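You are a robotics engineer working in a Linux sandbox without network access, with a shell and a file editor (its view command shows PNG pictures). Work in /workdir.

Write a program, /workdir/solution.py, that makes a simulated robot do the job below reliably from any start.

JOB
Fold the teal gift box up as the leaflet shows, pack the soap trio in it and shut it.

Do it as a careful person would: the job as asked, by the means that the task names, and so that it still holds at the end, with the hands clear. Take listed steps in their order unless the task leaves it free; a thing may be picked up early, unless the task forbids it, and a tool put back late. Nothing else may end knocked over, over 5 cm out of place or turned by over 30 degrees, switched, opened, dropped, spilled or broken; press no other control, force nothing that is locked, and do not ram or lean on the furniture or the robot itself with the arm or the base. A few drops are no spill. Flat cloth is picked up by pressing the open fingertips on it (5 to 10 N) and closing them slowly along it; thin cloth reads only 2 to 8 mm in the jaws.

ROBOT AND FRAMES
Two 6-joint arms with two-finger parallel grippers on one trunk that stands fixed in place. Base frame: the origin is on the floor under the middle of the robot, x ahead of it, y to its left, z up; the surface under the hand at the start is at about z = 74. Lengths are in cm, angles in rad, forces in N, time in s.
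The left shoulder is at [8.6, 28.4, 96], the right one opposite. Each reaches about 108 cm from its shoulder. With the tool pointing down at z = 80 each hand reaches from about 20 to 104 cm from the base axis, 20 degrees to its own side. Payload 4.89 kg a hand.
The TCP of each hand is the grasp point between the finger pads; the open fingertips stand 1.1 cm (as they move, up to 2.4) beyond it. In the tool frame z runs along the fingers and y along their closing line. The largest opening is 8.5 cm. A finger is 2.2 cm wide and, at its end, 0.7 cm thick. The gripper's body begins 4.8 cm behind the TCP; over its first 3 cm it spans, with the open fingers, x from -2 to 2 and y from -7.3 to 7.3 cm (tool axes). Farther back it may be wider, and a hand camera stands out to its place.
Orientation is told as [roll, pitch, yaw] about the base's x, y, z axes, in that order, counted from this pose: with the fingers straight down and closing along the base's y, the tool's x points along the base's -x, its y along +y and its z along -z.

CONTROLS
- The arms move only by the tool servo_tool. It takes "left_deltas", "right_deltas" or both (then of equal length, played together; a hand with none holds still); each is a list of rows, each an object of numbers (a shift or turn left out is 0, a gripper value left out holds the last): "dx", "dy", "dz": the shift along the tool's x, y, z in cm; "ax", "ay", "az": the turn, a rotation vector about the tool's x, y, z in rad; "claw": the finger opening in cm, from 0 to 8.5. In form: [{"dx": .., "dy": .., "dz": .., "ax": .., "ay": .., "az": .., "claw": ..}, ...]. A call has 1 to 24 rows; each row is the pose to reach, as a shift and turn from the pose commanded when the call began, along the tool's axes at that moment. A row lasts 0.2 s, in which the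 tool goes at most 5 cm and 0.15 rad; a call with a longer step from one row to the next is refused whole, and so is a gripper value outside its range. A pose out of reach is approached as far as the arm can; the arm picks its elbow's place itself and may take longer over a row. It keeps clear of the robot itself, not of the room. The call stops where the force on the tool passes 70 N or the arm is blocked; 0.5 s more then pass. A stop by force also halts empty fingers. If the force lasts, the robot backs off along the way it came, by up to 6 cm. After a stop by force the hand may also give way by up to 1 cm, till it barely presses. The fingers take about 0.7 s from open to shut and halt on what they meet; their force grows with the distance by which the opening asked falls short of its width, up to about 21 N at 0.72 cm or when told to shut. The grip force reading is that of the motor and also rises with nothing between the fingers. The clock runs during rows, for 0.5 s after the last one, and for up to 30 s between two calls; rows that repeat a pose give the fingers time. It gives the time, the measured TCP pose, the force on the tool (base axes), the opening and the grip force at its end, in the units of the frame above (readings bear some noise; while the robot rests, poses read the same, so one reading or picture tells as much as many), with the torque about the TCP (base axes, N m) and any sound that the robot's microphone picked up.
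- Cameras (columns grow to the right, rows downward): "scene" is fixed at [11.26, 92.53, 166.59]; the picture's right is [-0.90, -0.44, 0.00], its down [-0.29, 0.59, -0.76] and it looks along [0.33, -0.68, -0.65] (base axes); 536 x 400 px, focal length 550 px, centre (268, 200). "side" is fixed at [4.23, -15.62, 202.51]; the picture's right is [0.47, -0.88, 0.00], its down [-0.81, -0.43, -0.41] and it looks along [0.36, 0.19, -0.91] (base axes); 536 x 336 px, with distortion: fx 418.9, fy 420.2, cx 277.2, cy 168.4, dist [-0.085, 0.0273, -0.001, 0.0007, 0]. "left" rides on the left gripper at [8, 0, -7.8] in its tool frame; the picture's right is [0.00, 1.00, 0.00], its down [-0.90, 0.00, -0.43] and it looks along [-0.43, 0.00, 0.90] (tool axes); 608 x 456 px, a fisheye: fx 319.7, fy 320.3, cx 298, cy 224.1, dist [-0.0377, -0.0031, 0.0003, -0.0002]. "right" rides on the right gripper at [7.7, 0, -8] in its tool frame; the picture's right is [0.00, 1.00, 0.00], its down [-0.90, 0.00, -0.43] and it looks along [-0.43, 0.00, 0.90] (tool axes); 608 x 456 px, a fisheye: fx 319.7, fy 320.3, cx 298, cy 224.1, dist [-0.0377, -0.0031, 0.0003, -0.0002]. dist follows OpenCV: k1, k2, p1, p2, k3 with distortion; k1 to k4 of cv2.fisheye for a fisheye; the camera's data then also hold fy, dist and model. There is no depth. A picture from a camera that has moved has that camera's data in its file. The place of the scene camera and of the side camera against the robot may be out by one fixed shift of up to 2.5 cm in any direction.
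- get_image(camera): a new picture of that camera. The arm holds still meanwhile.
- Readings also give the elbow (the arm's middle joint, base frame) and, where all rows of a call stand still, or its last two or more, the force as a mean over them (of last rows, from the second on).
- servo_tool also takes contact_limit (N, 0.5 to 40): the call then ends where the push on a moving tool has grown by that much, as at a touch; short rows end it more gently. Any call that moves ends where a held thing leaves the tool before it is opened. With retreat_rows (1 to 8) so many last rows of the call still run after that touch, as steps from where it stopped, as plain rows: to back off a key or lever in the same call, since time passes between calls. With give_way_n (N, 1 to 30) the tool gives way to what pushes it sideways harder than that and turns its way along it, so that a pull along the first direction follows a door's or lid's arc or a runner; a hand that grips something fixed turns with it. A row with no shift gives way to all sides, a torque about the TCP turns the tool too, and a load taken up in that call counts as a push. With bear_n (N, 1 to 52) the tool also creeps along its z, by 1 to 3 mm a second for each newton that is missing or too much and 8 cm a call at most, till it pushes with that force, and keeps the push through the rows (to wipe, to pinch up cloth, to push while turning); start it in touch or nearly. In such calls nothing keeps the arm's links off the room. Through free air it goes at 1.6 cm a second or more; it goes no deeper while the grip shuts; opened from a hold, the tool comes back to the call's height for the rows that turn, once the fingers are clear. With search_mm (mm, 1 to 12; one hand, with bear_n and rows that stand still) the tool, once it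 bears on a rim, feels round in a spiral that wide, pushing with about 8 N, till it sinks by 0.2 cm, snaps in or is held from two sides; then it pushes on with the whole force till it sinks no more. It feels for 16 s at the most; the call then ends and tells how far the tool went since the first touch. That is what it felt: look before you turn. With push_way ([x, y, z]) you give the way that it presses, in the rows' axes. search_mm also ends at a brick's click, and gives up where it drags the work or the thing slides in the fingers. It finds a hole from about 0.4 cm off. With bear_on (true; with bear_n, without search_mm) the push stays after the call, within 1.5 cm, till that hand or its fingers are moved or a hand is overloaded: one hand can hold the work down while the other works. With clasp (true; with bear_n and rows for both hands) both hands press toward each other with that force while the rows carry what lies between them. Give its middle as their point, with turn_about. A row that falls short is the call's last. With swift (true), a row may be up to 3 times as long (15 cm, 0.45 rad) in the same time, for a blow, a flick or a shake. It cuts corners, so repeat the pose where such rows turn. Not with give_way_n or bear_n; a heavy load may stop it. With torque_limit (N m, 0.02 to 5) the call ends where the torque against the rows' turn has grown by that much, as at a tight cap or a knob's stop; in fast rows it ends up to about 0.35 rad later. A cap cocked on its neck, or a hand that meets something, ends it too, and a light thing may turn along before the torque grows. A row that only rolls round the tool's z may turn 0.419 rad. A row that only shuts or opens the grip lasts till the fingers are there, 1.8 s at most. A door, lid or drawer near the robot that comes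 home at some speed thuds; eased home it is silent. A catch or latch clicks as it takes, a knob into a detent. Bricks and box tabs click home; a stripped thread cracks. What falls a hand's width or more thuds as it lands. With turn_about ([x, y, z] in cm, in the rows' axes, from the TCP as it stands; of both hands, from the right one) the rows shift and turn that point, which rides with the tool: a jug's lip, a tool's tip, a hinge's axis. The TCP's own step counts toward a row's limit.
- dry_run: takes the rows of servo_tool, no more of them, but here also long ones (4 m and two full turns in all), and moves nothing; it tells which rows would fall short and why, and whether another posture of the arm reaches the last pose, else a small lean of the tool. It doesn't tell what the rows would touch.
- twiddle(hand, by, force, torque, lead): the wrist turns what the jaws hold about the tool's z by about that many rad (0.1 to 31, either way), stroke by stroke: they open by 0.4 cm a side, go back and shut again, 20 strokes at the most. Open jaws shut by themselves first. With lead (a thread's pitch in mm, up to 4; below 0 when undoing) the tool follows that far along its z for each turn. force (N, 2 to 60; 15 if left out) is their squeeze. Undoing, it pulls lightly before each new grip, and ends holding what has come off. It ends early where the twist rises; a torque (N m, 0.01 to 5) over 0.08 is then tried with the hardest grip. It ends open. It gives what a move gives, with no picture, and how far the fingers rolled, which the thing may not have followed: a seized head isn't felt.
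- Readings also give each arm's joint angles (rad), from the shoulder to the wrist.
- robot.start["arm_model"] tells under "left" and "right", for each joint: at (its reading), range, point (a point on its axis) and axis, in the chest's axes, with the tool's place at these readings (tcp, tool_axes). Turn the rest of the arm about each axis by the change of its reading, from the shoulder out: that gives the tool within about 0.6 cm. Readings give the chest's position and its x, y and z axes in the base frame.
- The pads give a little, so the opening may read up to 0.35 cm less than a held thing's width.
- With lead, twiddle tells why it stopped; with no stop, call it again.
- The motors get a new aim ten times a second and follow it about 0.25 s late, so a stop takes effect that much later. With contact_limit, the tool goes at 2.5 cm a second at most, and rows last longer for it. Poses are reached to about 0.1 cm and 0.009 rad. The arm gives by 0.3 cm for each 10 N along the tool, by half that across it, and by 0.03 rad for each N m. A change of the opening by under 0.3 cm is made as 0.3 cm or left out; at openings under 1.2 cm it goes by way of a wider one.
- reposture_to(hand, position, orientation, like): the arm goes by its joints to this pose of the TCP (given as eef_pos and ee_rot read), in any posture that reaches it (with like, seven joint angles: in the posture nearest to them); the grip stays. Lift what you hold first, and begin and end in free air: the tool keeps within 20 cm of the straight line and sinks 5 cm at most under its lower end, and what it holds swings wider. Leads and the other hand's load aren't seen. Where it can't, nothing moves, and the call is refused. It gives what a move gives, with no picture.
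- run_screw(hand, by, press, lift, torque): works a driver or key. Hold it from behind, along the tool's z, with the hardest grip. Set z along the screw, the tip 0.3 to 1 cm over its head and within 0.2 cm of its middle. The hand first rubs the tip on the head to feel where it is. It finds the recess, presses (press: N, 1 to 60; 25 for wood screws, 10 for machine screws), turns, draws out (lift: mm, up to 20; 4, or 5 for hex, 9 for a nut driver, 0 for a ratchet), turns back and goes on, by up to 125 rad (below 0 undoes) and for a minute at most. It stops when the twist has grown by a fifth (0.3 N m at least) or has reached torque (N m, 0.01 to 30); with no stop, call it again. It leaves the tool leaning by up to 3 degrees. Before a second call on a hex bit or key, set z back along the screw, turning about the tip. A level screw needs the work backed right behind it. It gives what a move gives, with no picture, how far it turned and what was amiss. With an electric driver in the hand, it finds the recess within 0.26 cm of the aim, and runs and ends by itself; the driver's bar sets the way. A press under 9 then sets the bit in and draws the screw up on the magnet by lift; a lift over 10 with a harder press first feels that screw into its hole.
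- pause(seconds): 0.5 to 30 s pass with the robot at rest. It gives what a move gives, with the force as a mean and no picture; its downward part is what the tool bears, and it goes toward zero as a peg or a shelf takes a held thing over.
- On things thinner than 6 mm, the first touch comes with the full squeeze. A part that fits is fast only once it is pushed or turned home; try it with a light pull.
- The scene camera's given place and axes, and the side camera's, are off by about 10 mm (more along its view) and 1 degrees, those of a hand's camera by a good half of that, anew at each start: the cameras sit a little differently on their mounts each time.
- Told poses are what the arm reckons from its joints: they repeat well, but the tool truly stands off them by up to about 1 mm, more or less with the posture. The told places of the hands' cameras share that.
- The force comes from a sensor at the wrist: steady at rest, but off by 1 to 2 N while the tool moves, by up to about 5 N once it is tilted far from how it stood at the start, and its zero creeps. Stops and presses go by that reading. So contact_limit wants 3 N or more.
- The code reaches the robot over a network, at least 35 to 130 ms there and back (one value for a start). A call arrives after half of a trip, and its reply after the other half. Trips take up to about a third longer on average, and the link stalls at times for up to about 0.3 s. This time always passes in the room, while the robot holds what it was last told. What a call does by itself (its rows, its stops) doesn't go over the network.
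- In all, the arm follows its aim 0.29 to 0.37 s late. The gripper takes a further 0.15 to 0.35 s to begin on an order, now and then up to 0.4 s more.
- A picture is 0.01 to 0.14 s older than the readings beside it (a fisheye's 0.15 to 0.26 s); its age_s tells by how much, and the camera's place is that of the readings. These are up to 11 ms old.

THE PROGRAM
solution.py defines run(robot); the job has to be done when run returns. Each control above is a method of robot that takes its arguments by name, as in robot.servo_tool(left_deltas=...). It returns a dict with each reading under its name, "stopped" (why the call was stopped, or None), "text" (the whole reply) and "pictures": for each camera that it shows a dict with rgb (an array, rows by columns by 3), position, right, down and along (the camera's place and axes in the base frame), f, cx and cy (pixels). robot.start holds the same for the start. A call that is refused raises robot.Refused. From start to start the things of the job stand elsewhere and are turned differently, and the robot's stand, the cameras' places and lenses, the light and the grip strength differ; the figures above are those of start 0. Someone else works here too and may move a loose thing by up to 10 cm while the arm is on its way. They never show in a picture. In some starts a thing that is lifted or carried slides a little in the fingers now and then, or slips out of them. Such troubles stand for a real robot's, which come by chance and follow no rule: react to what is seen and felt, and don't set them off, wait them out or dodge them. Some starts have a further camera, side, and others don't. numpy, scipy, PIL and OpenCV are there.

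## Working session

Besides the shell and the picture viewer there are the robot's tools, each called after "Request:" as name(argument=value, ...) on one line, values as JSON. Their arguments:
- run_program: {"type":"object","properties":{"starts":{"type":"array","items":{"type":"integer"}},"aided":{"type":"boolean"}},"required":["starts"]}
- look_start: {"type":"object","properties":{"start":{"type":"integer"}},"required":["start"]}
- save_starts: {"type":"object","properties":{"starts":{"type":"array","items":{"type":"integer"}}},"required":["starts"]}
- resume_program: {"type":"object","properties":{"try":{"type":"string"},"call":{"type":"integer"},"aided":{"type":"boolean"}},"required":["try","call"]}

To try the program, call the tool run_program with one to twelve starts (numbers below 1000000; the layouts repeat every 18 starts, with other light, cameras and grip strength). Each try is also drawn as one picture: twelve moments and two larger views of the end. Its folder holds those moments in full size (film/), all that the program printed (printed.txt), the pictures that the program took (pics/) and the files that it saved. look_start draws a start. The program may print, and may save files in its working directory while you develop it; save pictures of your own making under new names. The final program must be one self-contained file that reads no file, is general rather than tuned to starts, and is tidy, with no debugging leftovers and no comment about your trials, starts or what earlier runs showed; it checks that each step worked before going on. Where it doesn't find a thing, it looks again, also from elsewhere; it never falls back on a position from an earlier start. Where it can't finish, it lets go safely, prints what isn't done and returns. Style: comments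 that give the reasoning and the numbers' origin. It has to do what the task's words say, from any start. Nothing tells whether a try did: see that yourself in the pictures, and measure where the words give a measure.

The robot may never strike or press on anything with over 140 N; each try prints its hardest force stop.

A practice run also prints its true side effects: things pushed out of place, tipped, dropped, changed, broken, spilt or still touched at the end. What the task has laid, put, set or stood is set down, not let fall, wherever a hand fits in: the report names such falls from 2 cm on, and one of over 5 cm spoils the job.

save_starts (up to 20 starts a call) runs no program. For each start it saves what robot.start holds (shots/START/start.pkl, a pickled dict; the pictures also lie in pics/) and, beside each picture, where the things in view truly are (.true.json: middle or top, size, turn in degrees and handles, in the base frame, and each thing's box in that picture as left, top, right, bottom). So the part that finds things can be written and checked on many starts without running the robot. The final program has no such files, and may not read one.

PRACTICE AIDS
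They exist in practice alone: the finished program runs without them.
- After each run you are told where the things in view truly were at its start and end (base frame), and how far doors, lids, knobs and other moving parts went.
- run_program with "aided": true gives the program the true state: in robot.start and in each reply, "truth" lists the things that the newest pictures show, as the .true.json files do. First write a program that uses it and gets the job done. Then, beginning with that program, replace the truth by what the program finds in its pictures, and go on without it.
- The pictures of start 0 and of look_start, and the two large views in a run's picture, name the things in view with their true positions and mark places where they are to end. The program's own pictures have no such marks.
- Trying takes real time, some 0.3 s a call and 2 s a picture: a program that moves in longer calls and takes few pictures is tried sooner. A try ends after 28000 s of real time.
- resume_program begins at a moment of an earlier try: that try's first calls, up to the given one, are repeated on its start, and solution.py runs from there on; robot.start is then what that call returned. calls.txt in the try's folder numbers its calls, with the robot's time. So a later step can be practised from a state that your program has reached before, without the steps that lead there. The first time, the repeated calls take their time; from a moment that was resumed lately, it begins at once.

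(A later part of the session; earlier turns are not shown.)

View /workdir/v/a.png

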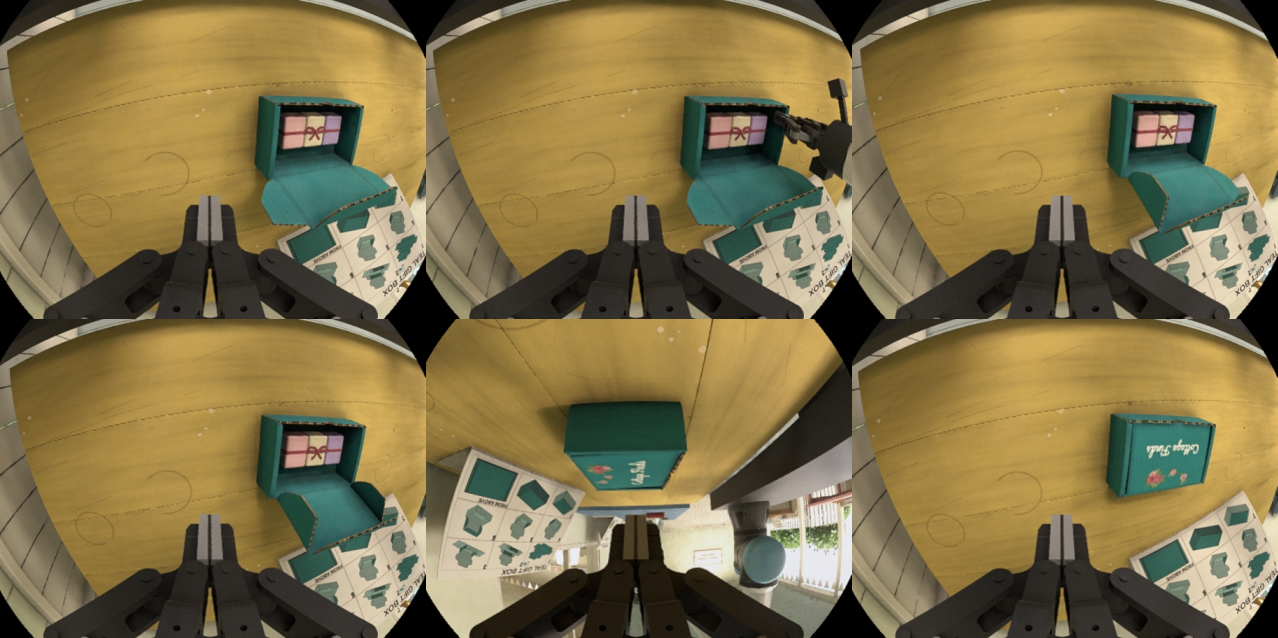

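View /workdir/runs/084_start407/film.png

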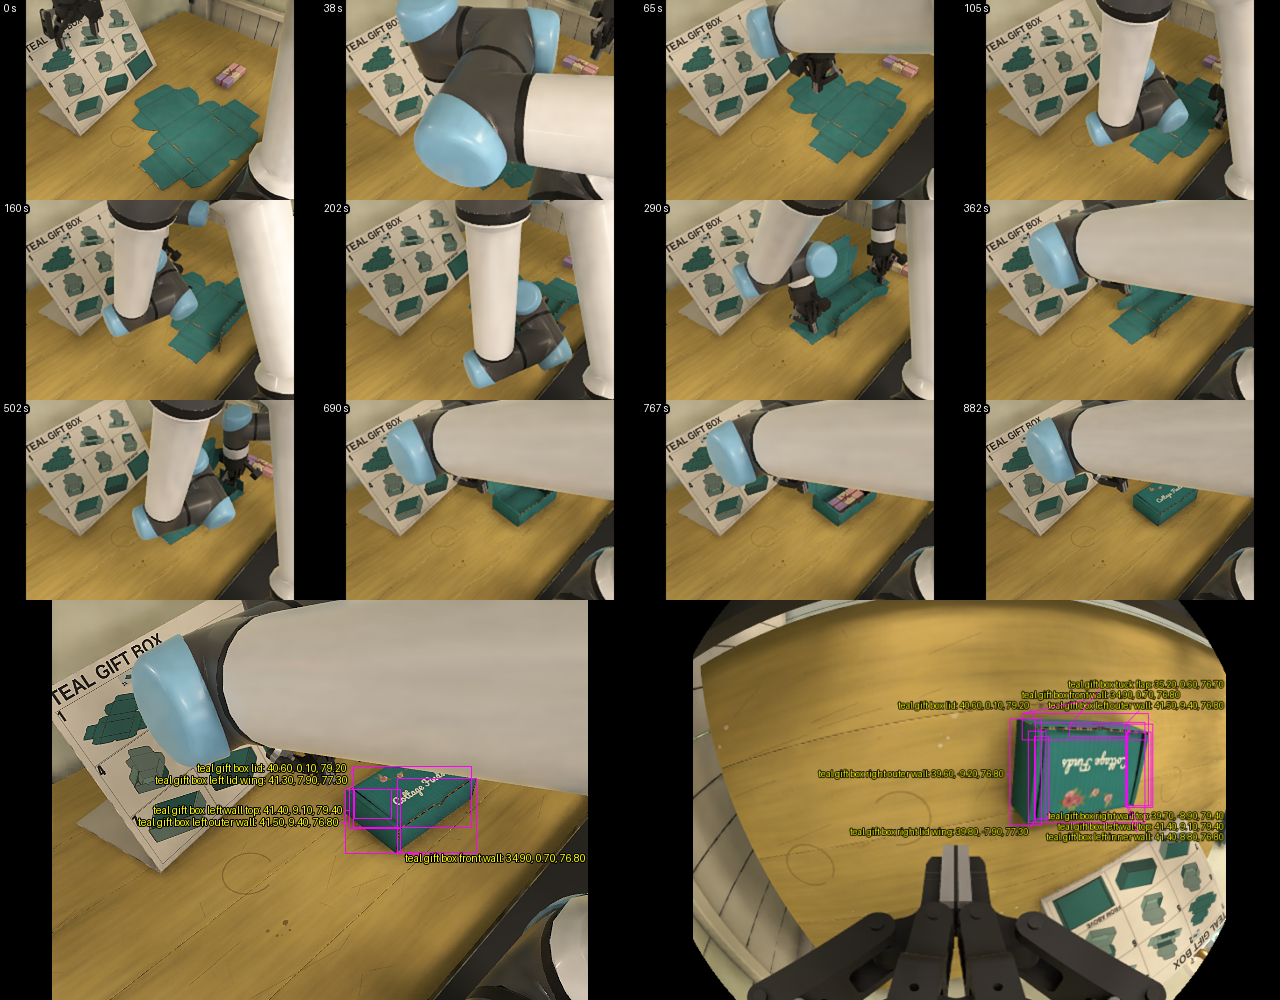

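Request:
run_program(starts=[409,410,411,412,413,414,415,416,417])

```text
start 409: the program ran to its end; ended at 889 s after 449 calls; force stops 1, the hardest at 70 N; side effects: none; picture: runs/085_start409/film.png
truly, at the start (base frame, cm): teal gift box middle [38.1, 16.4, 74.1], turned -96.0 degrees; soap trio middle [63.5, -7.1, 75.4], turned -12.0 degrees; teal gift box inside top [38.5, 16.4, 74.3], turned -96.0 degrees; teal gift box right lid wing middle [53.5, 4.6, 74.1], turned to 0.0 degrees (shut 90.0, open 0.0); teal gift box left back ear middle [47.5, 26.9, 74.1], turned to 0.0 degrees (shut 90.0, open 0.0); teal gift box left lid wing middle [55.7, 24.7, 74.1], turned to 0.0 degrees (shut 90.0, open 0.0); teal gift box right back ear middle [45.0, 4.1, 74.1], turned to 0.0 degrees (shut 90.0, open 0.0); teal gift box left inner wall middle [40.1, 34.2, 74.1], turned to 0.0 degrees (shut 90.0, open 0.0); teal gift box left wall top middle [39.7, 31.3, 74.1], turned to 0.0 degrees (shut 90.0, open 0.0); teal gift box left outer wall middle [39.4, 28.3, 74.1], turned to -0.0 degrees (shut 90.0, open 0.0); teal gift box right inner wall middle [36.2, -1.4, 74.1], turned to 0.0 degrees (shut 90.0, open 0.0); teal gift box right wall top middle [36.5, 1.5, 74.1], turned to 0.0 degrees (shut 90.0, open 0.0); teal gift box back wall middle [46.4, 15.5, 74.1], turned to -0.0 degrees (shut 90.0, open 0.0); teal gift box lid middle [54.5, 14.6, 74.1], turned to -0.0 degrees (shut 90.0, open 0.0); teal gift box tuck flap middle [62.2, 13.8, 74.1], turned to -0.0 degrees (shut 90.0, open 0.0); teal gift box right outer wall middle [36.8, 4.5, 74.1], turned to -0.0 degrees (shut 90.0, open 0.0)
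truly, at the end (base frame, cm): teal gift box middle [44.0, 1.8, 74.1], turned -86.0 degrees; soap trio middle [43.5, 1.8, 75.7], turned 94.0 degrees; teal gift box inside top [44.4, 1.9, 74.3], turned -86.0 degrees; teal gift box right wall top middle [44.6, -7.2, 79.4], turned to 94.8 degrees (shut 90.0, open 0.0); teal gift box left wall top middle [43.3, 10.8, 79.4], turned to 94.8 degrees (shut 90.0, open 0.0); teal gift box right outer wall middle [44.6, -7.5, 76.8], turned to 89.5 degrees (shut 90.0, open 0.0); teal gift box left outer wall middle [43.3, 11.2, 76.8], turned to 89.5 degrees (shut 90.0, open 0.0); teal gift box right front ear middle [41.4, -7.4, 76.7], turned to 89.5 degrees (shut 90.0, open 0.0); teal gift box left front ear middle [40.1, 10.6, 76.7], turned to 89.5 degrees (shut 90.0, open 0.0); teal gift box right inner wall middle [44.6, -6.8, 76.8], turned to 85.6 degrees (shut 90.0, open 0.0); teal gift box right lid wing middle [44.5, -6.1, 77.3], turned to 98.7 degrees (shut 90.0, open 0.0); teal gift box left inner wall middle [43.3, 10.5, 76.8], turned to 85.6 degrees (shut 90.0, open 0.0); teal gift box left lid wing middle [43.4, 9.6, 77.3], turned to 101.0 degrees (shut 90.0, open 0.0); teal gift box right back ear middle [47.7, -6.9, 76.6], turned to 89.5 degrees (shut 90.0, open 0.0); teal gift box left back ear middle [46.4, 11.0, 76.6], turned to 89.5 degrees (shut 90.0, open 0.0); teal gift box lid middle [44.0, 1.8, 79.2], turned to 91.2 degrees (shut 90.0, open 0.0)
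truly, parts that move: teal gift box right lid wing turns from 90 (shut) to 0 (open) degrees: 0 at the start, 0 to 169.2 on the way, 98.7 at the end; teal gift box left back ear turns from 90 (shut) to 0 (open) degrees: 0 at the start, -47.6 to 154.9 on the way, 89.5 at the end; teal gift box left lid wing turns from 90 (shut) to 0 (open) degrees: 0 at the start, 0 to 172 on the way, 101 at the end; teal gift box right back ear turns from 90 (shut) to 0 (open) degrees: 0 at the start, -47.6 to 157.6 on the way, 89.5 at the end; teal gift box left inner wall turns from 90 (shut) to 0 (open) degrees: 0 at the start, -14.8 to 108 on the way, 85.6 at the end; teal gift box left wall top turns from 90 (shut) to 0 (open) degrees: 0 at the start, -0.4 to 118.8 on the way, 94.8 at the end; teal gift box left outer wall turns from 90 (shut) to 0 (open) degrees: -0 at the start, -3.9 to 90.4 on the way, 89.5 at the end; teal gift box right inner wall turns from 90 (shut) to 0 (open) degrees: 0 at the start, -20.8 to 108.1 on the way, 85.6 at the end
right side wall: stopped in row 1 (left hand): the force on the tool passed its limit at 70 N (the readings are from after the stop); the commanded pose is now the measured one
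The box is folded, packed and shut.

start 410: the program ran to its end; ended at 920 s after 450 calls; force stops 1, the hardest at 70 N; side effects: none; picture: runs/085_start410/film.png
truly, at the start (base frame, cm): teal gift box middle [42.5, 16.5, 74.1], turned -122.0 degrees; soap trio middle [54.9, -9.7, 75.4], turned -3.0 degrees; teal gift box inside top [42.8, 16.2, 74.3], turned -122.0 degrees; teal gift box tuck flap middle [63.0, 3.6, 74.1], turned to -0.0 degrees (shut 90.0, open 0.0); teal gift box right lid wing middle [51.2, -0.9, 74.1], turned to 0.0 degrees (shut 90.0, open 0.0); leaflet middle [79.9, 13.9, 87.3], turned -90.0 degrees; teal gift box lid middle [56.4, 7.7, 74.1], turned to -0.0 degrees (shut 90.0, open 0.0); teal gift box left inner wall middle [52.0, 31.7, 74.1], turned to 0.0 degrees (shut 90.0, open 0.0); teal gift box left wall top middle [50.4, 29.2, 74.1], turned to 0.0 degrees (shut 90.0, open 0.0); teal gift box left lid wing middle [61.9, 16.3, 74.1], turned to 0.0 degrees (shut 90.0, open 0.0); teal gift box right back ear middle [43.4, 2.4, 74.1], turned to 0.0 degrees (shut 90.0, open 0.0); teal gift box back wall middle [49.6, 12.0, 74.1], turned to -0.0 degrees (shut 90.0, open 0.0); teal gift box left outer wall middle [48.9, 26.6, 74.1], turned to -0.0 degrees (shut 90.0, open 0.0); teal gift box left front ear middle [41.6, 30.5, 74.1], turned to -0.0 degrees (shut 90.0, open 0.0); teal gift box left back ear middle [55.5, 21.9, 74.1], turned to 0.0 degrees (shut 90.0, open 0.0); teal gift box right outer wall middle [36.1, 6.3, 74.1], turned to -0.0 degrees (shut 90.0, open 0.0)
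truly, at the end (base frame, cm): teal gift box middle [40.3, 0.7, 74.1], turned -94.0 degrees; soap trio middle [40.0, 0.6, 75.7], turned 86.0 degrees; teal gift box inside top [40.7, 0.7, 74.3], turned -94.0 degrees; teal gift box left wall top middle [40.8, 9.7, 79.4], turned to 94.8 degrees (shut 90.0, open 0.0); teal gift box right wall top middle [39.7, -8.3, 79.4], turned to 93.2 degrees (shut 90.0, open 0.0); teal gift box left outer wall middle [40.9, 10.0, 76.8], turned to 89.5 degrees (shut 90.0, open 0.0); teal gift box right outer wall middle [39.7, -8.6, 76.8], turned to 89.5 degrees (shut 90.0, open 0.0); teal gift box left front ear middle [37.6, 9.9, 76.7], turned to 89.5 degrees (shut 90.0, open 0.0); teal gift box right front ear middle [36.5, -8.1, 76.7], turned to 89.5 degrees (shut 90.0, open 0.0); teal gift box left inner wall middle [40.8, 9.4, 76.8], turned to 85.5 degrees (shut 90.0, open 0.0); teal gift box left lid wing middle [40.8, 8.5, 77.3], turned to 101.1 degrees (shut 90.0, open 0.0); teal gift box right lid wing middle [39.8, -7.2, 77.3], turned to 98.3 degrees (shut 90.0, open 0.0); teal gift box right inner wall middle [39.7, -7.9, 76.8], turned to 86.0 degrees (shut 90.0, open 0.0); teal gift box left back ear middle [43.9, 9.5, 76.6], turned to 89.5 degrees (shut 90.0, open 0.0); teal gift box right back ear middle [42.8, -8.5, 76.6], turned to 89.5 degrees (shut 90.0, open 0.0); teal gift box lid middle [40.3, 0.7, 79.2], turned to 91.2 degrees (shut 90.0, open 0.0)
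truly, parts that move: teal gift box tuck flap turns from 90 (shut) to 0 (open) degrees: -0 at the start, -25.4 to 118.4 on the way, 88.3 at the end; teal gift box right lid wing turns from 90 (shut) to 0 (open) degrees: 0 at the start, 0 to 168.2 on the way, 98.3 at the end; teal gift box lid turns from 90 (shut) to 0 (open) degrees: -0 at the start, -43.5 to 91.2 on the way, 91.2 at the end; teal gift box left inner wall turns from 90 (shut) to 0 (open) degrees: 0 at the start, -16.4 to 107.8 on the way, 85.5 at the end; teal gift box left wall top turns from 90 (shut) to 0 (open) degrees: 0 at the start, -0.4 to 120.3 on the way, 94.8 at the end; teal gift box left lid wing turns from 90 (shut) to 0 (open) degrees: 0 at the start, 0 to 172 on the way, 101.1 at the end; teal gift box right back ear turns from 90 (shut) to 0 (open) degrees: 0 at the start, -49.6 to 158.5 on the way, 89.5 at the end; teal gift box back wall turns from 90 (shut) to 0 (open) degrees: -0 at the start, -0 to 153.5 on the way, 91.2 at the end
right side wall: stopped in row 1 (left hand): the force on the tool passed its limit at 70 N (the readings are from after the stop); the commanded pose is now the measured one
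The box is folded, packed and shut.

start 411: the program ran to its end; ended at 900 s after 478 calls; force stops 0; side effects: none; picture: runs/085_start411/film.png
truly, at the start (base frame, cm): teal gift box middle [49.0, 21.1, 74.1], turned -41.0 degrees; soap trio middle [56.2, -27.8, 75.4], turned -109.0 degrees; teal gift box inside top [49.2, 21.4, 74.3], turned -41.0 degrees; teal gift box left lid wing middle [52.3, 40.2, 74.1], turned to 0.0 degrees (shut 90.0, open 0.0); teal gift box lid middle [59.8, 33.4, 74.1], turned to -0.0 degrees (shut 90.0, open 0.0); teal gift box tuck flap middle [65.0, 39.3, 74.1], turned to -0.0 degrees (shut 90.0, open 0.0); teal gift box left back ear middle [45.8, 34.8, 74.1], turned to 0.0 degrees (shut 90.0, open 0.0); teal gift box back wall middle [54.5, 27.3, 74.1], turned to -0.0 degrees (shut 90.0, open 0.0); teal gift box right lid wing middle [67.5, 26.8, 74.1], turned to 0.0 degrees (shut 90.0, open 0.0); teal gift box left outer wall middle [40.0, 29.0, 74.1], turned to -0.0 degrees (shut 90.0, open 0.0); teal gift box left wall top middle [37.7, 31.0, 74.1], turned to 0.0 degrees (shut 90.0, open 0.0); teal gift box left inner wall middle [35.5, 32.9, 74.1], turned to 0.0 degrees (shut 90.0, open 0.0); teal gift box right inner wall middle [62.4, 9.2, 74.1], turned to 0.0 degrees (shut 90.0, open 0.0); teal gift box right back ear middle [63.0, 19.6, 74.1], turned to 0.0 degrees (shut 90.0, open 0.0); teal gift box right front ear middle [52.2, 7.4, 74.1], turned to -0.0 degrees (shut 90.0, open 0.0); teal gift box right wall top middle [60.2, 11.2, 74.1], turned to 0.0 degrees (shut 90.0, open 0.0)
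truly, at the end (base frame, cm): teal gift box middle [45.2, 0.2, 74.1], turned -93.0 degrees; soap trio middle [44.8, 0.1, 75.7], turned -93.0 degrees; teal gift box inside top [45.6, 0.2, 74.3], turned -93.0 degrees; teal gift box left wall top middle [45.7, 9.2, 79.4], turned to 94.7 degrees (shut 90.0, open 0.0); teal gift box right wall top middle [44.7, -8.8, 79.4], turned to 94.6 degrees (shut 90.0, open 0.0); teal gift box left outer wall middle [45.7, 9.5, 76.8], turned to 89.5 degrees (shut 90.0, open 0.0); teal gift box right outer wall middle [44.7, -9.1, 76.8], turned to 89.5 degrees (shut 90.0, open 0.0); teal gift box left front ear middle [42.5, 9.4, 76.7], turned to 89.5 degrees (shut 90.0, open 0.0); teal gift box right front ear middle [41.5, -8.6, 76.7], turned to 89.5 degrees (shut 90.0, open 0.0); teal gift box left inner wall middle [45.7, 8.9, 76.8], turned to 85.7 degrees (shut 90.0, open 0.0); teal gift box left lid wing middle [45.6, 8.0, 77.3], turned to 100.9 degrees (shut 90.0, open 0.0); teal gift box right inner wall middle [44.8, -8.5, 76.8], turned to 85.8 degrees (shut 90.0, open 0.0); teal gift box right lid wing middle [44.8, -7.7, 77.3], turned to 97.6 degrees (shut 90.0, open 0.0); teal gift box left back ear middle [48.8, 9.0, 76.6], turned to 89.5 degrees (shut 90.0, open 0.0); teal gift box right back ear middle [47.9, -9.0, 76.6], turned to 89.5 degrees (shut 90.0, open 0.0); teal gift box lid middle [45.3, 0.2, 79.2], turned to 91.2 degrees (shut 90.0, open 0.0)
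truly, parts that move: teal gift box left lid wing turns from 90 (shut) to 0 (open) degrees: 0 at the start, 0 to 172 on the way, 100.9 at the end; teal gift box lid turns from 90 (shut) to 0 (open) degrees: -0 at the start, -44.5 to 91.2 on the way, 91.2 at the end; teal gift box tuck flap turns from 90 (shut) to 0 (open) degrees: -0 at the start, -27.6 to 119 on the way, 88.3 at the end; teal gift box left back ear turns from 90 (shut) to 0 (open) degrees: 0 at the start, -54 to 156.2 on the way, 89.5 at the end; teal gift box back wall turns from 90 (shut) to 0 (open) degrees: -0 at the start, -0 to 154.7 on the way, 91.4 at the end; teal gift box right lid wing turns from 90 (shut) to 0 (open) degrees: 0 at the start, 0 to 167.3 on the way, 97.6 at the end; teal gift box left outer wall turns from 90 (shut) to 0 (open) degrees: -0 at the start, -3 to 89.9 on the way, 89.5 at the end; teal gift box left wall top turns from 90 (shut) to 0 (open) degrees: 0 at the start, -0.4 to 120.2 on the way, 94.7 at the end
pack soap: the soap could not be gripped
pack soap: the soap has slid in the fingers
The box is folded, packed and shut.

start 412: the program ran to its end; ended at 889 s after 445 calls; force stops 0; side effects: none; picture: runs/085_start412/film.png
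truly, at the start (base frame, cm): teal gift box middle [44.3, 18.9, 74.1], turned -124.0 degrees; soap trio middle [56.5, -22.8, 75.4], turned -163.0 degrees; teal gift box inside top [44.6, 18.7, 74.3], turned -124.0 degrees; teal gift box right lid wing middle [52.4, 1.3, 74.1], turned to 0.0 degrees (shut 90.0, open 0.0); leaflet middle [81.4, 3.4, 87.3], turned -89.0 degrees; teal gift box tuck flap middle [64.4, 5.4, 74.1], turned to -0.0 degrees (shut 90.0, open 0.0); teal gift box left inner wall middle [54.3, 33.8, 74.1], turned to 0.0 degrees (shut 90.0, open 0.0); teal gift box left wall top middle [52.6, 31.3, 74.1], turned to 0.0 degrees (shut 90.0, open 0.0); teal gift box lid middle [57.9, 9.7, 74.1], turned to -0.0 degrees (shut 90.0, open 0.0); teal gift box right back ear middle [44.7, 4.8, 74.1], turned to 0.0 degrees (shut 90.0, open 0.0); teal gift box left back ear middle [57.5, 23.9, 74.1], turned to 0.0 degrees (shut 90.0, open 0.0); teal gift box left outer wall middle [51.0, 28.9, 74.1], turned to -0.0 degrees (shut 90.0, open 0.0); teal gift box left lid wing middle [63.7, 18.1, 74.1], turned to 0.0 degrees (shut 90.0, open 0.0); teal gift box left front ear middle [43.9, 33.0, 74.1], turned to -0.0 degrees (shut 90.0, open 0.0); teal gift box back wall middle [51.2, 14.3, 74.1], turned to -0.0 degrees (shut 90.0, open 0.0); teal gift box right inner wall middle [34.3, 4.0, 74.1], turned to 0.0 degrees (shut 90.0, open 0.0)
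truly, at the end (base frame, cm): teal gift box middle [44.0, 0.1, 74.1], turned -91.0 degrees; soap trio middle [43.6, 0.2, 75.7], turned -91.0 degrees; teal gift box right wall top middle [43.8, -8.9, 79.4], turned to 94.6 degrees (shut 90.0, open 0.0); teal gift box left wall top middle [44.2, 9.2, 79.4], turned to 94.5 degrees (shut 90.0, open 0.0); teal gift box right outer wall middle [43.8, -9.2, 76.8], turned to 89.5 degrees (shut 90.0, open 0.0); teal gift box left outer wall middle [44.2, 9.5, 76.8], turned to 89.5 degrees (shut 90.0, open 0.0); teal gift box right front ear middle [40.6, -8.8, 76.7], turned to 89.5 degrees (shut 90.0, open 0.0); teal gift box left front ear middle [41.0, 9.2, 76.7], turned to 89.5 degrees (shut 90.0, open 0.0); teal gift box right lid wing middle [43.8, -7.9, 77.3], turned to 95.6 degrees (shut 90.0, open 0.0); teal gift box right inner wall middle [43.8, -8.6, 76.8], turned to 85.9 degrees (shut 90.0, open 0.0); teal gift box left inner wall middle [44.2, 8.8, 76.8], turned to 85.8 degrees (shut 90.0, open 0.0); teal gift box left lid wing middle [44.1, 8.0, 77.4], turned to 101.0 degrees (shut 90.0, open 0.0); teal gift box right back ear middle [46.9, -8.9, 76.6], turned to 89.5 degrees (shut 90.0, open 0.0); teal gift box left back ear middle [47.3, 9.1, 76.6], turned to 89.5 degrees (shut 90.0, open 0.0); teal gift box lid middle [44.0, 0.1, 79.3], turned to 90.9 degrees (shut 90.0, open 0.0); teal gift box tuck flap middle [38.6, 0.3, 76.7], turned to 88.6 degrees (shut 90.0, open 0.0)
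truly, parts that move: teal gift box right lid wing turns from 90 (shut) to 0 (open) degrees: 0 at the start, 0 to 163.8 on the way, 95.6 at the end; teal gift box tuck flap turns from 90 (shut) to 0 (open) degrees: -0 at the start, -23.5 to 119 on the way, 88.6 at the end; teal gift box left inner wall turns from 90 (shut) to 0 (open) degrees: 0 at the start, -16.8 to 107.9 on the way, 85.8 at the end; teal gift box left wall top turns from 90 (shut) to 0 (open) degrees: 0 at the start, -0.4 to 120.3 on the way, 94.5 at the end; teal gift box lid turns from 90 (shut) to 0 (open) degrees: -0 at the start, -44.5 to 90.9 on the way, 90.9 at the end; teal gift box right back ear turns from 90 (shut) to 0 (open) degrees: 0 at the start, -32.2 to 154.2 on the way, 89.5 at the end; teal gift box left back ear turns from 90 (shut) to 0 (open) degrees: 0 at the start, -32.2 to 155.5 on the way, 89.5 at the end; teal gift box left outer wall turns from 90 (shut) to 0 (open) degrees: -0 at the start, -8.5 to 90.5 on the way, 89.5 at the end
The box is folded, packed and shut.

start 413: the program ran to its end; ended at 845 s after 441 calls; force stops 0; side effects: none; picture: runs/085_start413/film.png
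truly, at the start (base frame, cm): teal gift box middle [37.8, 12.1, 74.1], turned -124.0 degrees; soap trio middle [46.7, -15.9, 75.4], turned -94.0 degrees; teal gift box inside top [38.1, 11.9, 74.3], turned -124.0 degrees; teal gift box right lid wing middle [46.0, -5.5, 74.1], turned to 0.0 degrees (shut 90.0, open 0.0); teal gift box tuck flap middle [58.0, -1.3, 74.1], turned to -0.0 degrees (shut 90.0, open 0.0); teal gift box left inner wall middle [47.7, 27.1, 74.1], turned to 0.0 degrees (shut 90.0, open 0.0); teal gift box lid middle [51.5, 3.0, 74.1], turned to -0.0 degrees (shut 90.0, open 0.0); teal gift box right back ear middle [38.3, -1.9, 74.1], turned to 0.0 degrees (shut 90.0, open 0.0); teal gift box left wall top middle [46.1, 24.6, 74.1], turned to 0.0 degrees (shut 90.0, open 0.0); teal gift box left outer wall middle [44.4, 22.1, 74.1], turned to -0.0 degrees (shut 90.0, open 0.0); teal gift box back wall middle [44.7, 7.5, 74.1], turned to -0.0 degrees (shut 90.0, open 0.0); teal gift box left back ear middle [51.0, 17.2, 74.1], turned to 0.0 degrees (shut 90.0, open 0.0); teal gift box left front ear middle [37.3, 26.2, 74.1], turned to -0.0 degrees (shut 90.0, open 0.0); teal gift box left lid wing middle [57.2, 11.4, 74.1], turned to 0.0 degrees (shut 90.0, open 0.0); teal gift box right wall top middle [29.5, -0.4, 74.1], turned to 0.0 degrees (shut 90.0, open 0.0); teal gift box right inner wall middle [27.9, -2.8, 74.1], turned to 0.0 degrees (shut 90.0, open 0.0)
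truly, at the end (base frame, cm): teal gift box middle [40.3, 1.3, 74.1], turned -87.0 degrees; soap trio middle [39.8, 1.2, 75.7], turned -88.0 degrees; teal gift box inside top [40.7, 1.3, 74.3], turned -87.0 degrees; teal gift box right wall top middle [40.7, -7.7, 79.4], turned to 94.7 degrees (shut 90.0, open 0.0); teal gift box left wall top middle [39.9, 10.3, 79.4], turned to 94.4 degrees (shut 90.0, open 0.0); teal gift box right outer wall middle [40.7, -8.1, 76.8], turned to 89.5 degrees (shut 90.0, open 0.0); teal gift box left outer wall middle [39.9, 10.6, 76.8], turned to 89.5 degrees (shut 90.0, open 0.0); teal gift box right front ear middle [37.5, -7.9, 76.7], turned to 89.5 degrees (shut 90.0, open 0.0); teal gift box left front ear middle [36.7, 10.1, 76.7], turned to 89.5 degrees (shut 90.0, open 0.0); teal gift box right inner wall middle [40.7, -7.4, 76.8], turned to 85.7 degrees (shut 90.0, open 0.0); teal gift box right lid wing middle [40.7, -6.6, 77.3], turned to 98.2 degrees (shut 90.0, open 0.0); teal gift box left inner wall middle [39.9, 10.0, 76.8], turned to 85.9 degrees (shut 90.0, open 0.0); teal gift box left lid wing middle [40.0, 9.1, 77.3], turned to 101.0 degrees (shut 90.0, open 0.0); teal gift box left back ear middle [43.0, 10.4, 76.6], turned to 89.5 degrees (shut 90.0, open 0.0); teal gift box right back ear middle [43.8, -7.6, 76.6], turned to 89.5 degrees (shut 90.0, open 0.0); teal gift box lid middle [40.4, 1.3, 79.2], turned to 91.2 degrees (shut 90.0, open 0.0)
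truly, parts that move: teal gift box right lid wing turns from 90 (shut) to 0 (open) degrees: 0 at the start, 0 to 168.2 on the way, 98.2 at the end; teal gift box tuck flap turns from 90 (shut) to 0 (open) degrees: -0 at the start, -28.4 to 118.5 on the way, 88.3 at the end; teal gift box left inner wall turns from 90 (shut) to 0 (open) degrees: 0 at the start, -9.8 to 106.4 on the way, 85.9 at the end; teal gift box lid turns from 90 (shut) to 0 (open) degrees: -0 at the start, -44.5 to 91.2 on the way, 91.2 at the end; teal gift box right back ear turns from 90 (shut) to 0 (open) degrees: 0 at the start, -54.9 to 155.9 on the way, 89.5 at the end; teal gift box left wall top turns from 90 (shut) to 0 (open) degrees: 0 at the start, -0.4 to 114 on the way, 94.4 at the end; teal gift box left outer wall turns from 90 (shut) to 0 (open) degrees: -0 at the start, -1.4 to 90.4 on the way, 89.5 at the end; teal gift box back wall turns from 90 (shut) to 0 (open) degrees: -0 at the start, -0 to 155 on the way, 91.4 at the end
pack soap: the soap is not in the hand
The box is folded, packed and shut.

start 414: the program ran to its end; ended at 861 s after 438 calls; force stops 0; side effects: none; picture: runs/085_start414/film.png
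truly, at the start (base frame, cm): teal gift box middle [36.2, 11.1, 74.1], turned -74.0 degrees; soap trio middle [38.7, -21.2, 75.4], turned 115.0 degrees; teal gift box inside top [36.6, 11.2, 74.3], turned -74.0 degrees; teal gift box right inner wall middle [41.0, -6.2, 74.1], turned to 0.0 degrees (shut 90.0, open 0.0); teal gift box right back ear middle [47.2, 2.2, 74.1], turned to 0.0 degrees (shut 90.0, open 0.0); teal gift box right wall top middle [40.2, -3.4, 74.1], turned to 0.0 degrees (shut 90.0, open 0.0); teal gift box right lid wing middle [54.9, 5.8, 74.1], turned to 0.0 degrees (shut 90.0, open 0.0); teal gift box right outer wall middle [39.4, -0.5, 74.1], turned to -0.0 degrees (shut 90.0, open 0.0); teal gift box left lid wing middle [49.5, 25.3, 74.1], turned to 0.0 degrees (shut 90.0, open 0.0); teal gift box right front ear middle [31.4, -2.1, 74.1], turned to -0.0 degrees (shut 90.0, open 0.0); teal gift box tuck flap middle [59.6, 17.6, 74.1], turned to -0.0 degrees (shut 90.0, open 0.0); teal gift box left back ear middle [41.0, 24.3, 74.1], turned to 0.0 degrees (shut 90.0, open 0.0); leaflet middle [76.9, 11.1, 87.3], turned -79.0 degrees; teal gift box lid middle [52.1, 15.5, 74.1], turned to -0.0 degrees (shut 90.0, open 0.0); teal gift box back wall middle [44.2, 13.3, 74.1], turned to -0.0 degrees (shut 90.0, open 0.0); teal gift box left inner wall middle [31.4, 28.4, 74.1], turned to 0.0 degrees (shut 90.0, open 0.0)
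truly, at the end (base frame, cm): teal gift box middle [40.9, -0.3, 74.1], turned -91.0 degrees; soap trio middle [40.4, -0.1, 75.7], turned 89.0 degrees; teal gift box inside top [41.3, -0.3, 74.3], turned -91.0 degrees; teal gift box right wall top middle [40.7, -9.3, 79.4], turned to 94.7 degrees (shut 90.0, open 0.0); teal gift box left wall top middle [41.0, 8.8, 79.4], turned to 94.6 degrees (shut 90.0, open 0.0); teal gift box right outer wall middle [40.7, -9.6, 76.8], turned to 89.5 degrees (shut 90.0, open 0.0); teal gift box left outer wall middle [41.0, 9.1, 76.8], turned to 89.5 degrees (shut 90.0, open 0.0); teal gift box left front ear middle [37.8, 8.8, 76.7], turned to 89.5 degrees (shut 90.0, open 0.0); teal gift box right front ear middle [37.5, -9.2, 76.7], turned to 89.5 degrees (shut 90.0, open 0.0); teal gift box right lid wing middle [40.7, -8.2, 77.3], turned to 96.6 degrees (shut 90.0, open 0.0); teal gift box right inner wall middle [40.7, -8.9, 76.8], turned to 85.7 degrees (shut 90.0, open 0.0); teal gift box left inner wall middle [41.0, 8.4, 76.8], turned to 85.8 degrees (shut 90.0, open 0.0); teal gift box left lid wing middle [41.0, 7.6, 77.4], turned to 101.0 degrees (shut 90.0, open 0.0); teal gift box right back ear middle [43.9, -9.3, 76.6], turned to 89.5 degrees (shut 90.0, open 0.0); teal gift box left back ear middle [44.2, 8.7, 76.6], turned to 89.5 degrees (shut 90.0, open 0.0); teal gift box lid middle [40.9, -0.3, 79.2], turned to 91.0 degrees (shut 90.0, open 0.0)
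truly, parts that move: teal gift box right inner wall turns from 90 (shut) to 0 (open) degrees: 0 at the start, -14.2 to 109.6 on the way, 85.7 at the end; teal gift box right back ear turns from 90 (shut) to 0 (open) degrees: 0 at the start, -59.6 to 153.7 on the way, 89.5 at the end; teal gift box right wall top turns from 90 (shut) to 0 (open) degrees: 0 at the start, -0.3 to 118.6 on the way, 94.7 at the end; teal gift box right lid wing turns from 90 (shut) to 0 (open) degrees: 0 at the start, -0.6 to 165.6 on the way, 96.6 at the end; teal gift box right outer wall turns from 90 (shut) to 0 (open) degrees: -0 at the start, -0.1 to 90.3 on the way, 89.5 at the end; teal gift box left lid wing turns from 90 (shut) to 0 (open) degrees: 0 at the start, 0 to 172 on the way, 101 at the end; teal gift box right front ear turns from 90 (shut) to 0 (open) degrees: -0 at the start, -40.1 to 156 on the way, 89.5 at the end; teal gift box tuck flap turns from 90 (shut) to 0 (open) degrees: -0 at the start, -27.9 to 118.5 on the way, 88.5 at the end
The box is folded, packed and shut.

start 415: the program ran to its end; ended at 860 s after 431 calls; force stops 0; side effects: none; picture: runs/085_start415/film.png
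truly, at the start (base frame, cm): teal gift box middle [39.3, 22.1, 74.1], turned -88.0 degrees; soap trio middle [49.3, -8.7, 75.4], turned -147.0 degrees; teal gift box inside top [39.7, 22.1, 74.3], turned -88.0 degrees; teal gift box right inner wall middle [39.8, 4.2, 74.1], turned to 0.0 degrees (shut 90.0, open 0.0); leaflet middle [81.5, 4.7, 87.3], turned -91.0 degrees; teal gift box right back ear middle [47.8, 10.9, 74.1], turned to 0.0 degrees (shut 90.0, open 0.0); teal gift box right lid wing middle [56.1, 12.5, 74.1], turned to 0.0 degrees (shut 90.0, open 0.0); teal gift box right wall top middle [39.7, 7.2, 74.1], turned to 0.0 degrees (shut 90.0, open 0.0); teal gift box right outer wall middle [39.6, 10.1, 74.1], turned to -0.0 degrees (shut 90.0, open 0.0); teal gift box left lid wing middle [55.5, 32.7, 74.1], turned to 0.0 degrees (shut 90.0, open 0.0); teal gift box left back ear middle [47.1, 33.8, 74.1], turned to 0.0 degrees (shut 90.0, open 0.0); teal gift box right front ear middle [31.5, 10.4, 74.1], turned to -0.0 degrees (shut 90.0, open 0.0); teal gift box left inner wall middle [38.8, 40.0, 74.1], turned to 0.0 degrees (shut 90.0, open 0.0); teal gift box lid middle [55.7, 22.6, 74.1], turned to -0.0 degrees (shut 90.0, open 0.0); teal gift box back wall middle [47.6, 22.4, 74.1], turned to -0.0 degrees (shut 90.0, open 0.0); teal gift box left wall top middle [38.8, 37.1, 74.1], turned to 0.0 degrees (shut 90.0, open 0.0)
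truly, at the end (base frame, cm): teal gift box middle [41.2, 1.3, 74.1], turned -88.0 degrees; soap trio middle [40.8, 1.3, 75.7], turned -88.0 degrees; teal gift box right wall top middle [41.6, -7.7, 79.4], turned to 94.5 degrees (shut 90.0, open 0.0); teal gift box left wall top middle [40.9, 10.3, 79.4], turned to 94.7 degrees (shut 90.0, open 0.0); teal gift box right outer wall middle [41.6, -8.0, 76.8], turned to 89.5 degrees (shut 90.0, open 0.0); teal gift box left outer wall middle [40.9, 10.7, 76.8], turned to 89.5 degrees (shut 90.0, open 0.0); teal gift box right front ear middle [38.4, -7.8, 76.7], turned to 89.5 degrees (shut 90.0, open 0.0); teal gift box left front ear middle [37.7, 10.2, 76.7], turned to 89.5 degrees (shut 90.0, open 0.0); teal gift box right lid wing middle [41.6, -6.7, 77.3], turned to 96.8 degrees (shut 90.0, open 0.0); teal gift box right inner wall middle [41.6, -7.4, 76.8], turned to 85.9 degrees (shut 90.0, open 0.0); teal gift box left inner wall middle [40.9, 10.0, 76.8], turned to 85.7 degrees (shut 90.0, open 0.0); teal gift box left lid wing middle [40.9, 9.1, 77.3], turned to 101.0 degrees (shut 90.0, open 0.0); teal gift box left back ear middle [44.0, 10.4, 76.6], turned to 89.5 degrees (shut 90.0, open 0.0); teal gift box lid middle [41.3, 1.3, 79.2], turned to 91.3 degrees (shut 90.0, open 0.0); teal gift box front wall middle [35.6, 1.1, 76.8], turned to 89.3 degrees (shut 90.0, open 0.0); teal gift box tuck flap middle [35.9, 1.1, 76.7], turned to 88.2 degrees (shut 90.0, open 0.0)
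truly, parts that move: teal gift box right inner wall turns from 90 (shut) to 0 (open) degrees: 0 at the start, -15.3 to 108.7 on the way, 85.9 at the end; teal gift box right back ear turns from 90 (shut) to 0 (open) degrees: 0 at the start, -56.5 to 157.8 on the way, 89.5 at the end; teal gift box right lid wing turns from 90 (shut) to 0 (open) degrees: 0 at the start, 0 to 166.1 on the way, 96.8 at the end; teal gift box right wall top turns from 90 (shut) to 0 (open) degrees: 0 at the start, -0.3 to 118.9 on the way, 94.5 at the end; teal gift box right outer wall turns from 90 (shut) to 0 (open) degrees: -0 at the start, -0.6 to 90.2 on the way, 89.5 at the end; teal gift box left lid wing turns from 90 (shut) to 0 (open) degrees: 0 at the start, 0 to 172 on the way, 101 at the end; teal gift box left back ear turns from 90 (shut) to 0 (open) degrees: 0 at the start, -56.5 to 156.3 on the way, 89.5 at the end; teal gift box right front ear turns from 90 (shut) to 0 (open) degrees: -0 at the start, -44.8 to 158.4 on the way, 89.5 at the end
The box is folded, packed and shut.

start 416: the program ran to its end; ended at 912 s after 440 calls; force stops 0; side effects: none; picture: runs/085_start416/film.png
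truly, at the start (base frame, cm): teal gift box middle [31.6, 16.9, 74.1], turned -99.0 degrees; soap trio middle [42.2, -14.7, 75.4], turned 129.0 degrees; teal gift box inside top [32.0, 16.9, 74.3], turned -99.0 degrees; teal gift box right lid wing middle [46.5, 4.4, 74.1], turned to 0.0 degrees (shut 90.0, open 0.0); teal gift box left lid wing middle [49.5, 24.4, 74.1], turned to 0.0 degrees (shut 90.0, open 0.0); teal gift box right back ear middle [38.0, 4.4, 74.1], turned to 0.0 degrees (shut 90.0, open 0.0); teal gift box tuck flap middle [55.6, 13.3, 74.1], turned to -0.0 degrees (shut 90.0, open 0.0); teal gift box left back ear middle [41.4, 27.0, 74.1], turned to 0.0 degrees (shut 90.0, open 0.0); teal gift box lid middle [47.9, 14.5, 74.1], turned to -0.0 degrees (shut 90.0, open 0.0); leaflet middle [78.1, 14.4, 87.3], turned -90.0 degrees; teal gift box left inner wall middle [34.3, 34.6, 74.1], turned to 0.0 degrees (shut 90.0, open 0.0); teal gift box right inner wall middle [29.0, -0.8, 74.1], turned to 0.0 degrees (shut 90.0, open 0.0); teal gift box right wall top middle [29.4, 2.1, 74.1], turned to 0.0 degrees (shut 90.0, open 0.0); teal gift box left wall top middle [33.9, 31.7, 74.1], turned to 0.0 degrees (shut 90.0, open 0.0); teal gift box back wall middle [39.9, 15.7, 74.1], turned to -0.0 degrees (shut 90.0, open 0.0); teal gift box right outer wall middle [29.8, 5.0, 74.1], turned to -0.0 degrees (shut 90.0, open 0.0)
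truly, at the end (base frame, cm): teal gift box middle [41.3, 0.3, 74.1], turned -92.0 degrees; soap trio middle [40.8, 0.4, 75.7], turned 88.0 degrees; teal gift box inside top [41.7, 0.3, 74.3], turned -92.0 degrees; teal gift box right wall top middle [40.9, -8.7, 79.4], turned to 92.8 degrees (shut 90.0, open 0.0); teal gift box left wall top middle [41.6, 9.3, 79.4], turned to 94.8 degrees (shut 90.0, open 0.0); teal gift box right outer wall middle [40.9, -9.0, 76.8], turned to 89.5 degrees (shut 90.0, open 0.0); teal gift box left outer wall middle [41.7, 9.7, 76.8], turned to 89.5 degrees (shut 90.0, open 0.0); teal gift box right front ear middle [37.7, -8.5, 76.7], turned to 89.5 degrees (shut 90.0, open 0.0); teal gift box left front ear middle [38.4, 9.5, 76.7], turned to 89.5 degrees (shut 90.0, open 0.0); teal gift box right lid wing middle [40.9, -7.6, 77.3], turned to 96.4 degrees (shut 90.0, open 0.0); teal gift box right inner wall middle [40.9, -8.3, 76.8], turned to 86.4 degrees (shut 90.0, open 0.0); teal gift box left inner wall middle [41.6, 9.0, 76.8], turned to 85.5 degrees (shut 90.0, open 0.0); teal gift box left lid wing middle [41.6, 8.2, 77.4], turned to 101.0 degrees (shut 90.0, open 0.0); teal gift box right back ear middle [44.0, -8.8, 76.6], turned to 89.5 degrees (shut 90.0, open 0.0); teal gift box left back ear middle [44.8, 9.2, 76.6], turned to 89.5 degrees (shut 90.0, open 0.0); teal gift box lid middle [41.3, 0.3, 79.3], turned to 90.9 degrees (shut 90.0, open 0.0)
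truly, parts that move: teal gift box right lid wing turns from 90 (shut) to 0 (open) degrees: 0 at the start, 0 to 165.1 on the way, 96.4 at the end; teal gift box left lid wing turns from 90 (shut) to 0 (open) degrees: 0 at the start, 0 to 172 on the way, 101 at the end; teal gift box right back ear turns from 90 (shut) to 0 (open) degrees: 0 at the start, -45.1 to 153.1 on the way, 89.5 at the end; teal gift box tuck flap turns from 90 (shut) to 0 (open) degrees: -0 at the start, -25.2 to 118.9 on the way, 88.6 at the end; teal gift box left back ear turns from 90 (shut) to 0 (open) degrees: 0 at the start, -45.1 to 155.5 on the way, 89.5 at the end; teal gift box lid turns from 90 (shut) to 0 (open) degrees: -0 at the start, -44.6 to 90.9 on the way, 90.9 at the end; teal gift box left inner wall turns from 90 (shut) to 0 (open) degrees: 0 at the start, -14 to 108.5 on the way, 85.5 at the end; teal gift box right inner wall turns from 90 (shut) to 0 (open) degrees: 0 at the start, -1.3 to 108.7 on the way, 86.4 at the end
The box is folded, packed and shut.

start 417: the program ran to its end; ended at 835 s after 430 calls; force stops 0; side effects: none; picture: runs/085_start417/film.png
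truly, at the start (base frame, cm): teal gift box middle [34.5, 9.0, 74.1], turned -108.0 degrees; soap trio middle [44.5, -20.2, 75.4], turned -88.0 degrees; teal gift box inside top [34.9, 8.9, 74.3], turned -108.0 degrees; leaflet middle [74.5, 20.4, 87.3], turned -86.0 degrees; teal gift box left lid wing middle [53.4, 13.5, 74.1], turned to 0.0 degrees (shut 90.0, open 0.0); teal gift box left inner wall middle [40.1, 26.1, 74.1], turned to 0.0 degrees (shut 90.0, open 0.0); teal gift box left back ear middle [45.9, 17.4, 74.1], turned to 0.0 degrees (shut 90.0, open 0.0); teal gift box right lid wing middle [47.1, -5.8, 74.1], turned to 0.0 degrees (shut 90.0, open 0.0); teal gift box left wall top middle [39.2, 23.3, 74.1], turned to 0.0 degrees (shut 90.0, open 0.0); teal gift box tuck flap middle [57.5, 1.5, 74.1], turned to -0.0 degrees (shut 90.0, open 0.0); teal gift box left outer wall middle [38.3, 20.4, 74.1], turned to -0.0 degrees (shut 90.0, open 0.0); teal gift box lid middle [50.2, 3.9, 74.1], turned to -0.0 degrees (shut 90.0, open 0.0); teal gift box right back ear middle [38.7, -4.4, 74.1], turned to 0.0 degrees (shut 90.0, open 0.0)
truly, at the end (base frame, cm): teal gift box middle [40.5, 0.3, 74.1], turned -92.0 degrees; soap trio middle [40.0, 0.3, 75.7], turned -92.0 degrees; teal gift box left wall top middle [40.7, 9.3, 79.4], turned to 94.7 degrees (shut 90.0, open 0.0); teal gift box right wall top middle [40.2, -8.7, 79.4], turned to 94.7 degrees (shut 90.0, open 0.0); teal gift box left outer wall middle [40.7, 9.6, 76.8], turned to 89.5 degrees (shut 90.0, open 0.0); teal gift box right outer wall middle [40.2, -9.1, 76.8], turned to 89.5 degrees (shut 90.0, open 0.0); teal gift box left front ear middle [37.5, 9.4, 76.7], turned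 to 89.5 degrees (shut 90.0, open 0.0); teal gift box left inner wall middle [40.7, 9.0, 76.8], turned to 85.6 degrees (shut 90.0, open 0.0); teal gift box left lid wing middle [40.7, 8.1, 77.3], turned to 101.0 degrees (shut 90.0, open 0.0); teal gift box right lid wing middle [40.2, -7.7, 77.3], turned to 97.2 degrees (shut 90.0, open 0.0); teal gift box right inner wall middle [40.2, -8.4, 76.8], turned to 85.7 degrees (shut 90.0, open 0.0); teal gift box left back ear middle [43.8, 9.2, 76.6], turned to 89.5 degrees (shut 90.0, open 0.0); teal gift box lid middle [40.5, 0.3, 79.2], turned to 91.2 degrees (shut 90.0, open 0.0); teal gift box front wall middle [34.8, 0.4, 76.8], turned to 89.3 degrees (shut 90.0, open 0.0); teal gift box tuck flap middle [35.1, 0.4, 76.7], turned to 88.3 degrees (shut 90.0, open 0.0); teal gift box back wall middle [46.1, 0.1, 76.8], turned to 91.2 degrees (shut 90.0, open 0.0)
truly, parts that move: teal gift box left lid wing turns from 90 (shut) to 0 (open) degrees: 0 at the start, 0 to 172 on the way, 101 at the end; teal gift box left inner wall turns from 90 (shut) to 0 (open) degrees: 0 at the start, -21 to 107.2 on the way, 85.6 at the end; teal gift box left back ear turns from 90 (shut) to 0 (open) degrees: 0 at the start, -39.2 to 154.7 on the way, 89.5 at the end; teal gift box right lid wing turns from 90 (shut) to 0 (open) degrees: 0 at the start, 0 to 166.2 on the way, 97.2 at the end; teal gift box left wall top turns from 90 (shut) to 0 (open) degrees: 0 at the start, -0.4 to 125 on the way, 94.7 at the end; teal gift box tuck flap turns from 90 (shut) to 0 (open) degrees: -0 at the start, -25.4 to 118.6 on the way, 88.3 at the end; teal gift box left outer wall turns from 90 (shut) to 0 (open) degrees: -0 at the start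, -5.8 to 90.4 on the way, 89.5 at the end; teal gift box lid turns from 90 (shut) to 0 (open) degrees: -0 at the start, -44.4 to 91.2 on the way, 91.2 at the end
The box is folded, packed and shut.
```

```bash
cd /workdir; ls runs/085_start409; for s in 409 410; do echo == $s; grep -n -i "passed its limit" runs/085_start$s/calls.txt | cut -c1-260; done; head -c 900 runs/085_start409/calls.txt
```

```text
calls.txt
film
film.png
pics
printed.txt
solution.py
== 409
== 410
1 2.1 s servo_tool
2 3.1 s pause
3 3.2 s get_image
4 4.3 s pause
5 4.3 s get_image
6 6.3 s servo_tool
7 7.4 s pause
8 7.4 s get_image
9 8.5 s pause
10 8.5 s get_image
11 11.8 s servo_tool
12 12.8 s pause
13 12.8 s get_image
14 14.7 s servo_tool
15 17.8 s servo_tool
16 19.8 s servo_tool
17 21.1 s servo_tool
18 25.6 s servo_tool
19 26.5 s servo_tool
20 29.2 s servo_tool
21 30.8 s servo_tool
22 32.7 s servo_tool
23 33.8 s pause
24 33.8 s get_image
25 36.2 s servo_tool
26 37.2 s pause
27 37.3 s get_image
28 38.3 s pause
29 38.4 s get_image
30 42.4 s servo_tool
31 47.1 s servo_tool
32 52.7 s servo_tool
33 53.6 s servo_tool
34 54.9 s servo_tool
35 58.6 s servo_tool
36 59.6 s pause
37 59.7 s get_image
38 60.8 s pause
39 60.8 s get_image
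40 64.1 s servo_tool
41 65.1 s pause
42 65.2 s get_image
43 66.2 s pause
44 66.3 s get_image
45 68.4 s servo_tool
46 69.4 s pause
47 69.5 s get_image
48 70.6 s 
```

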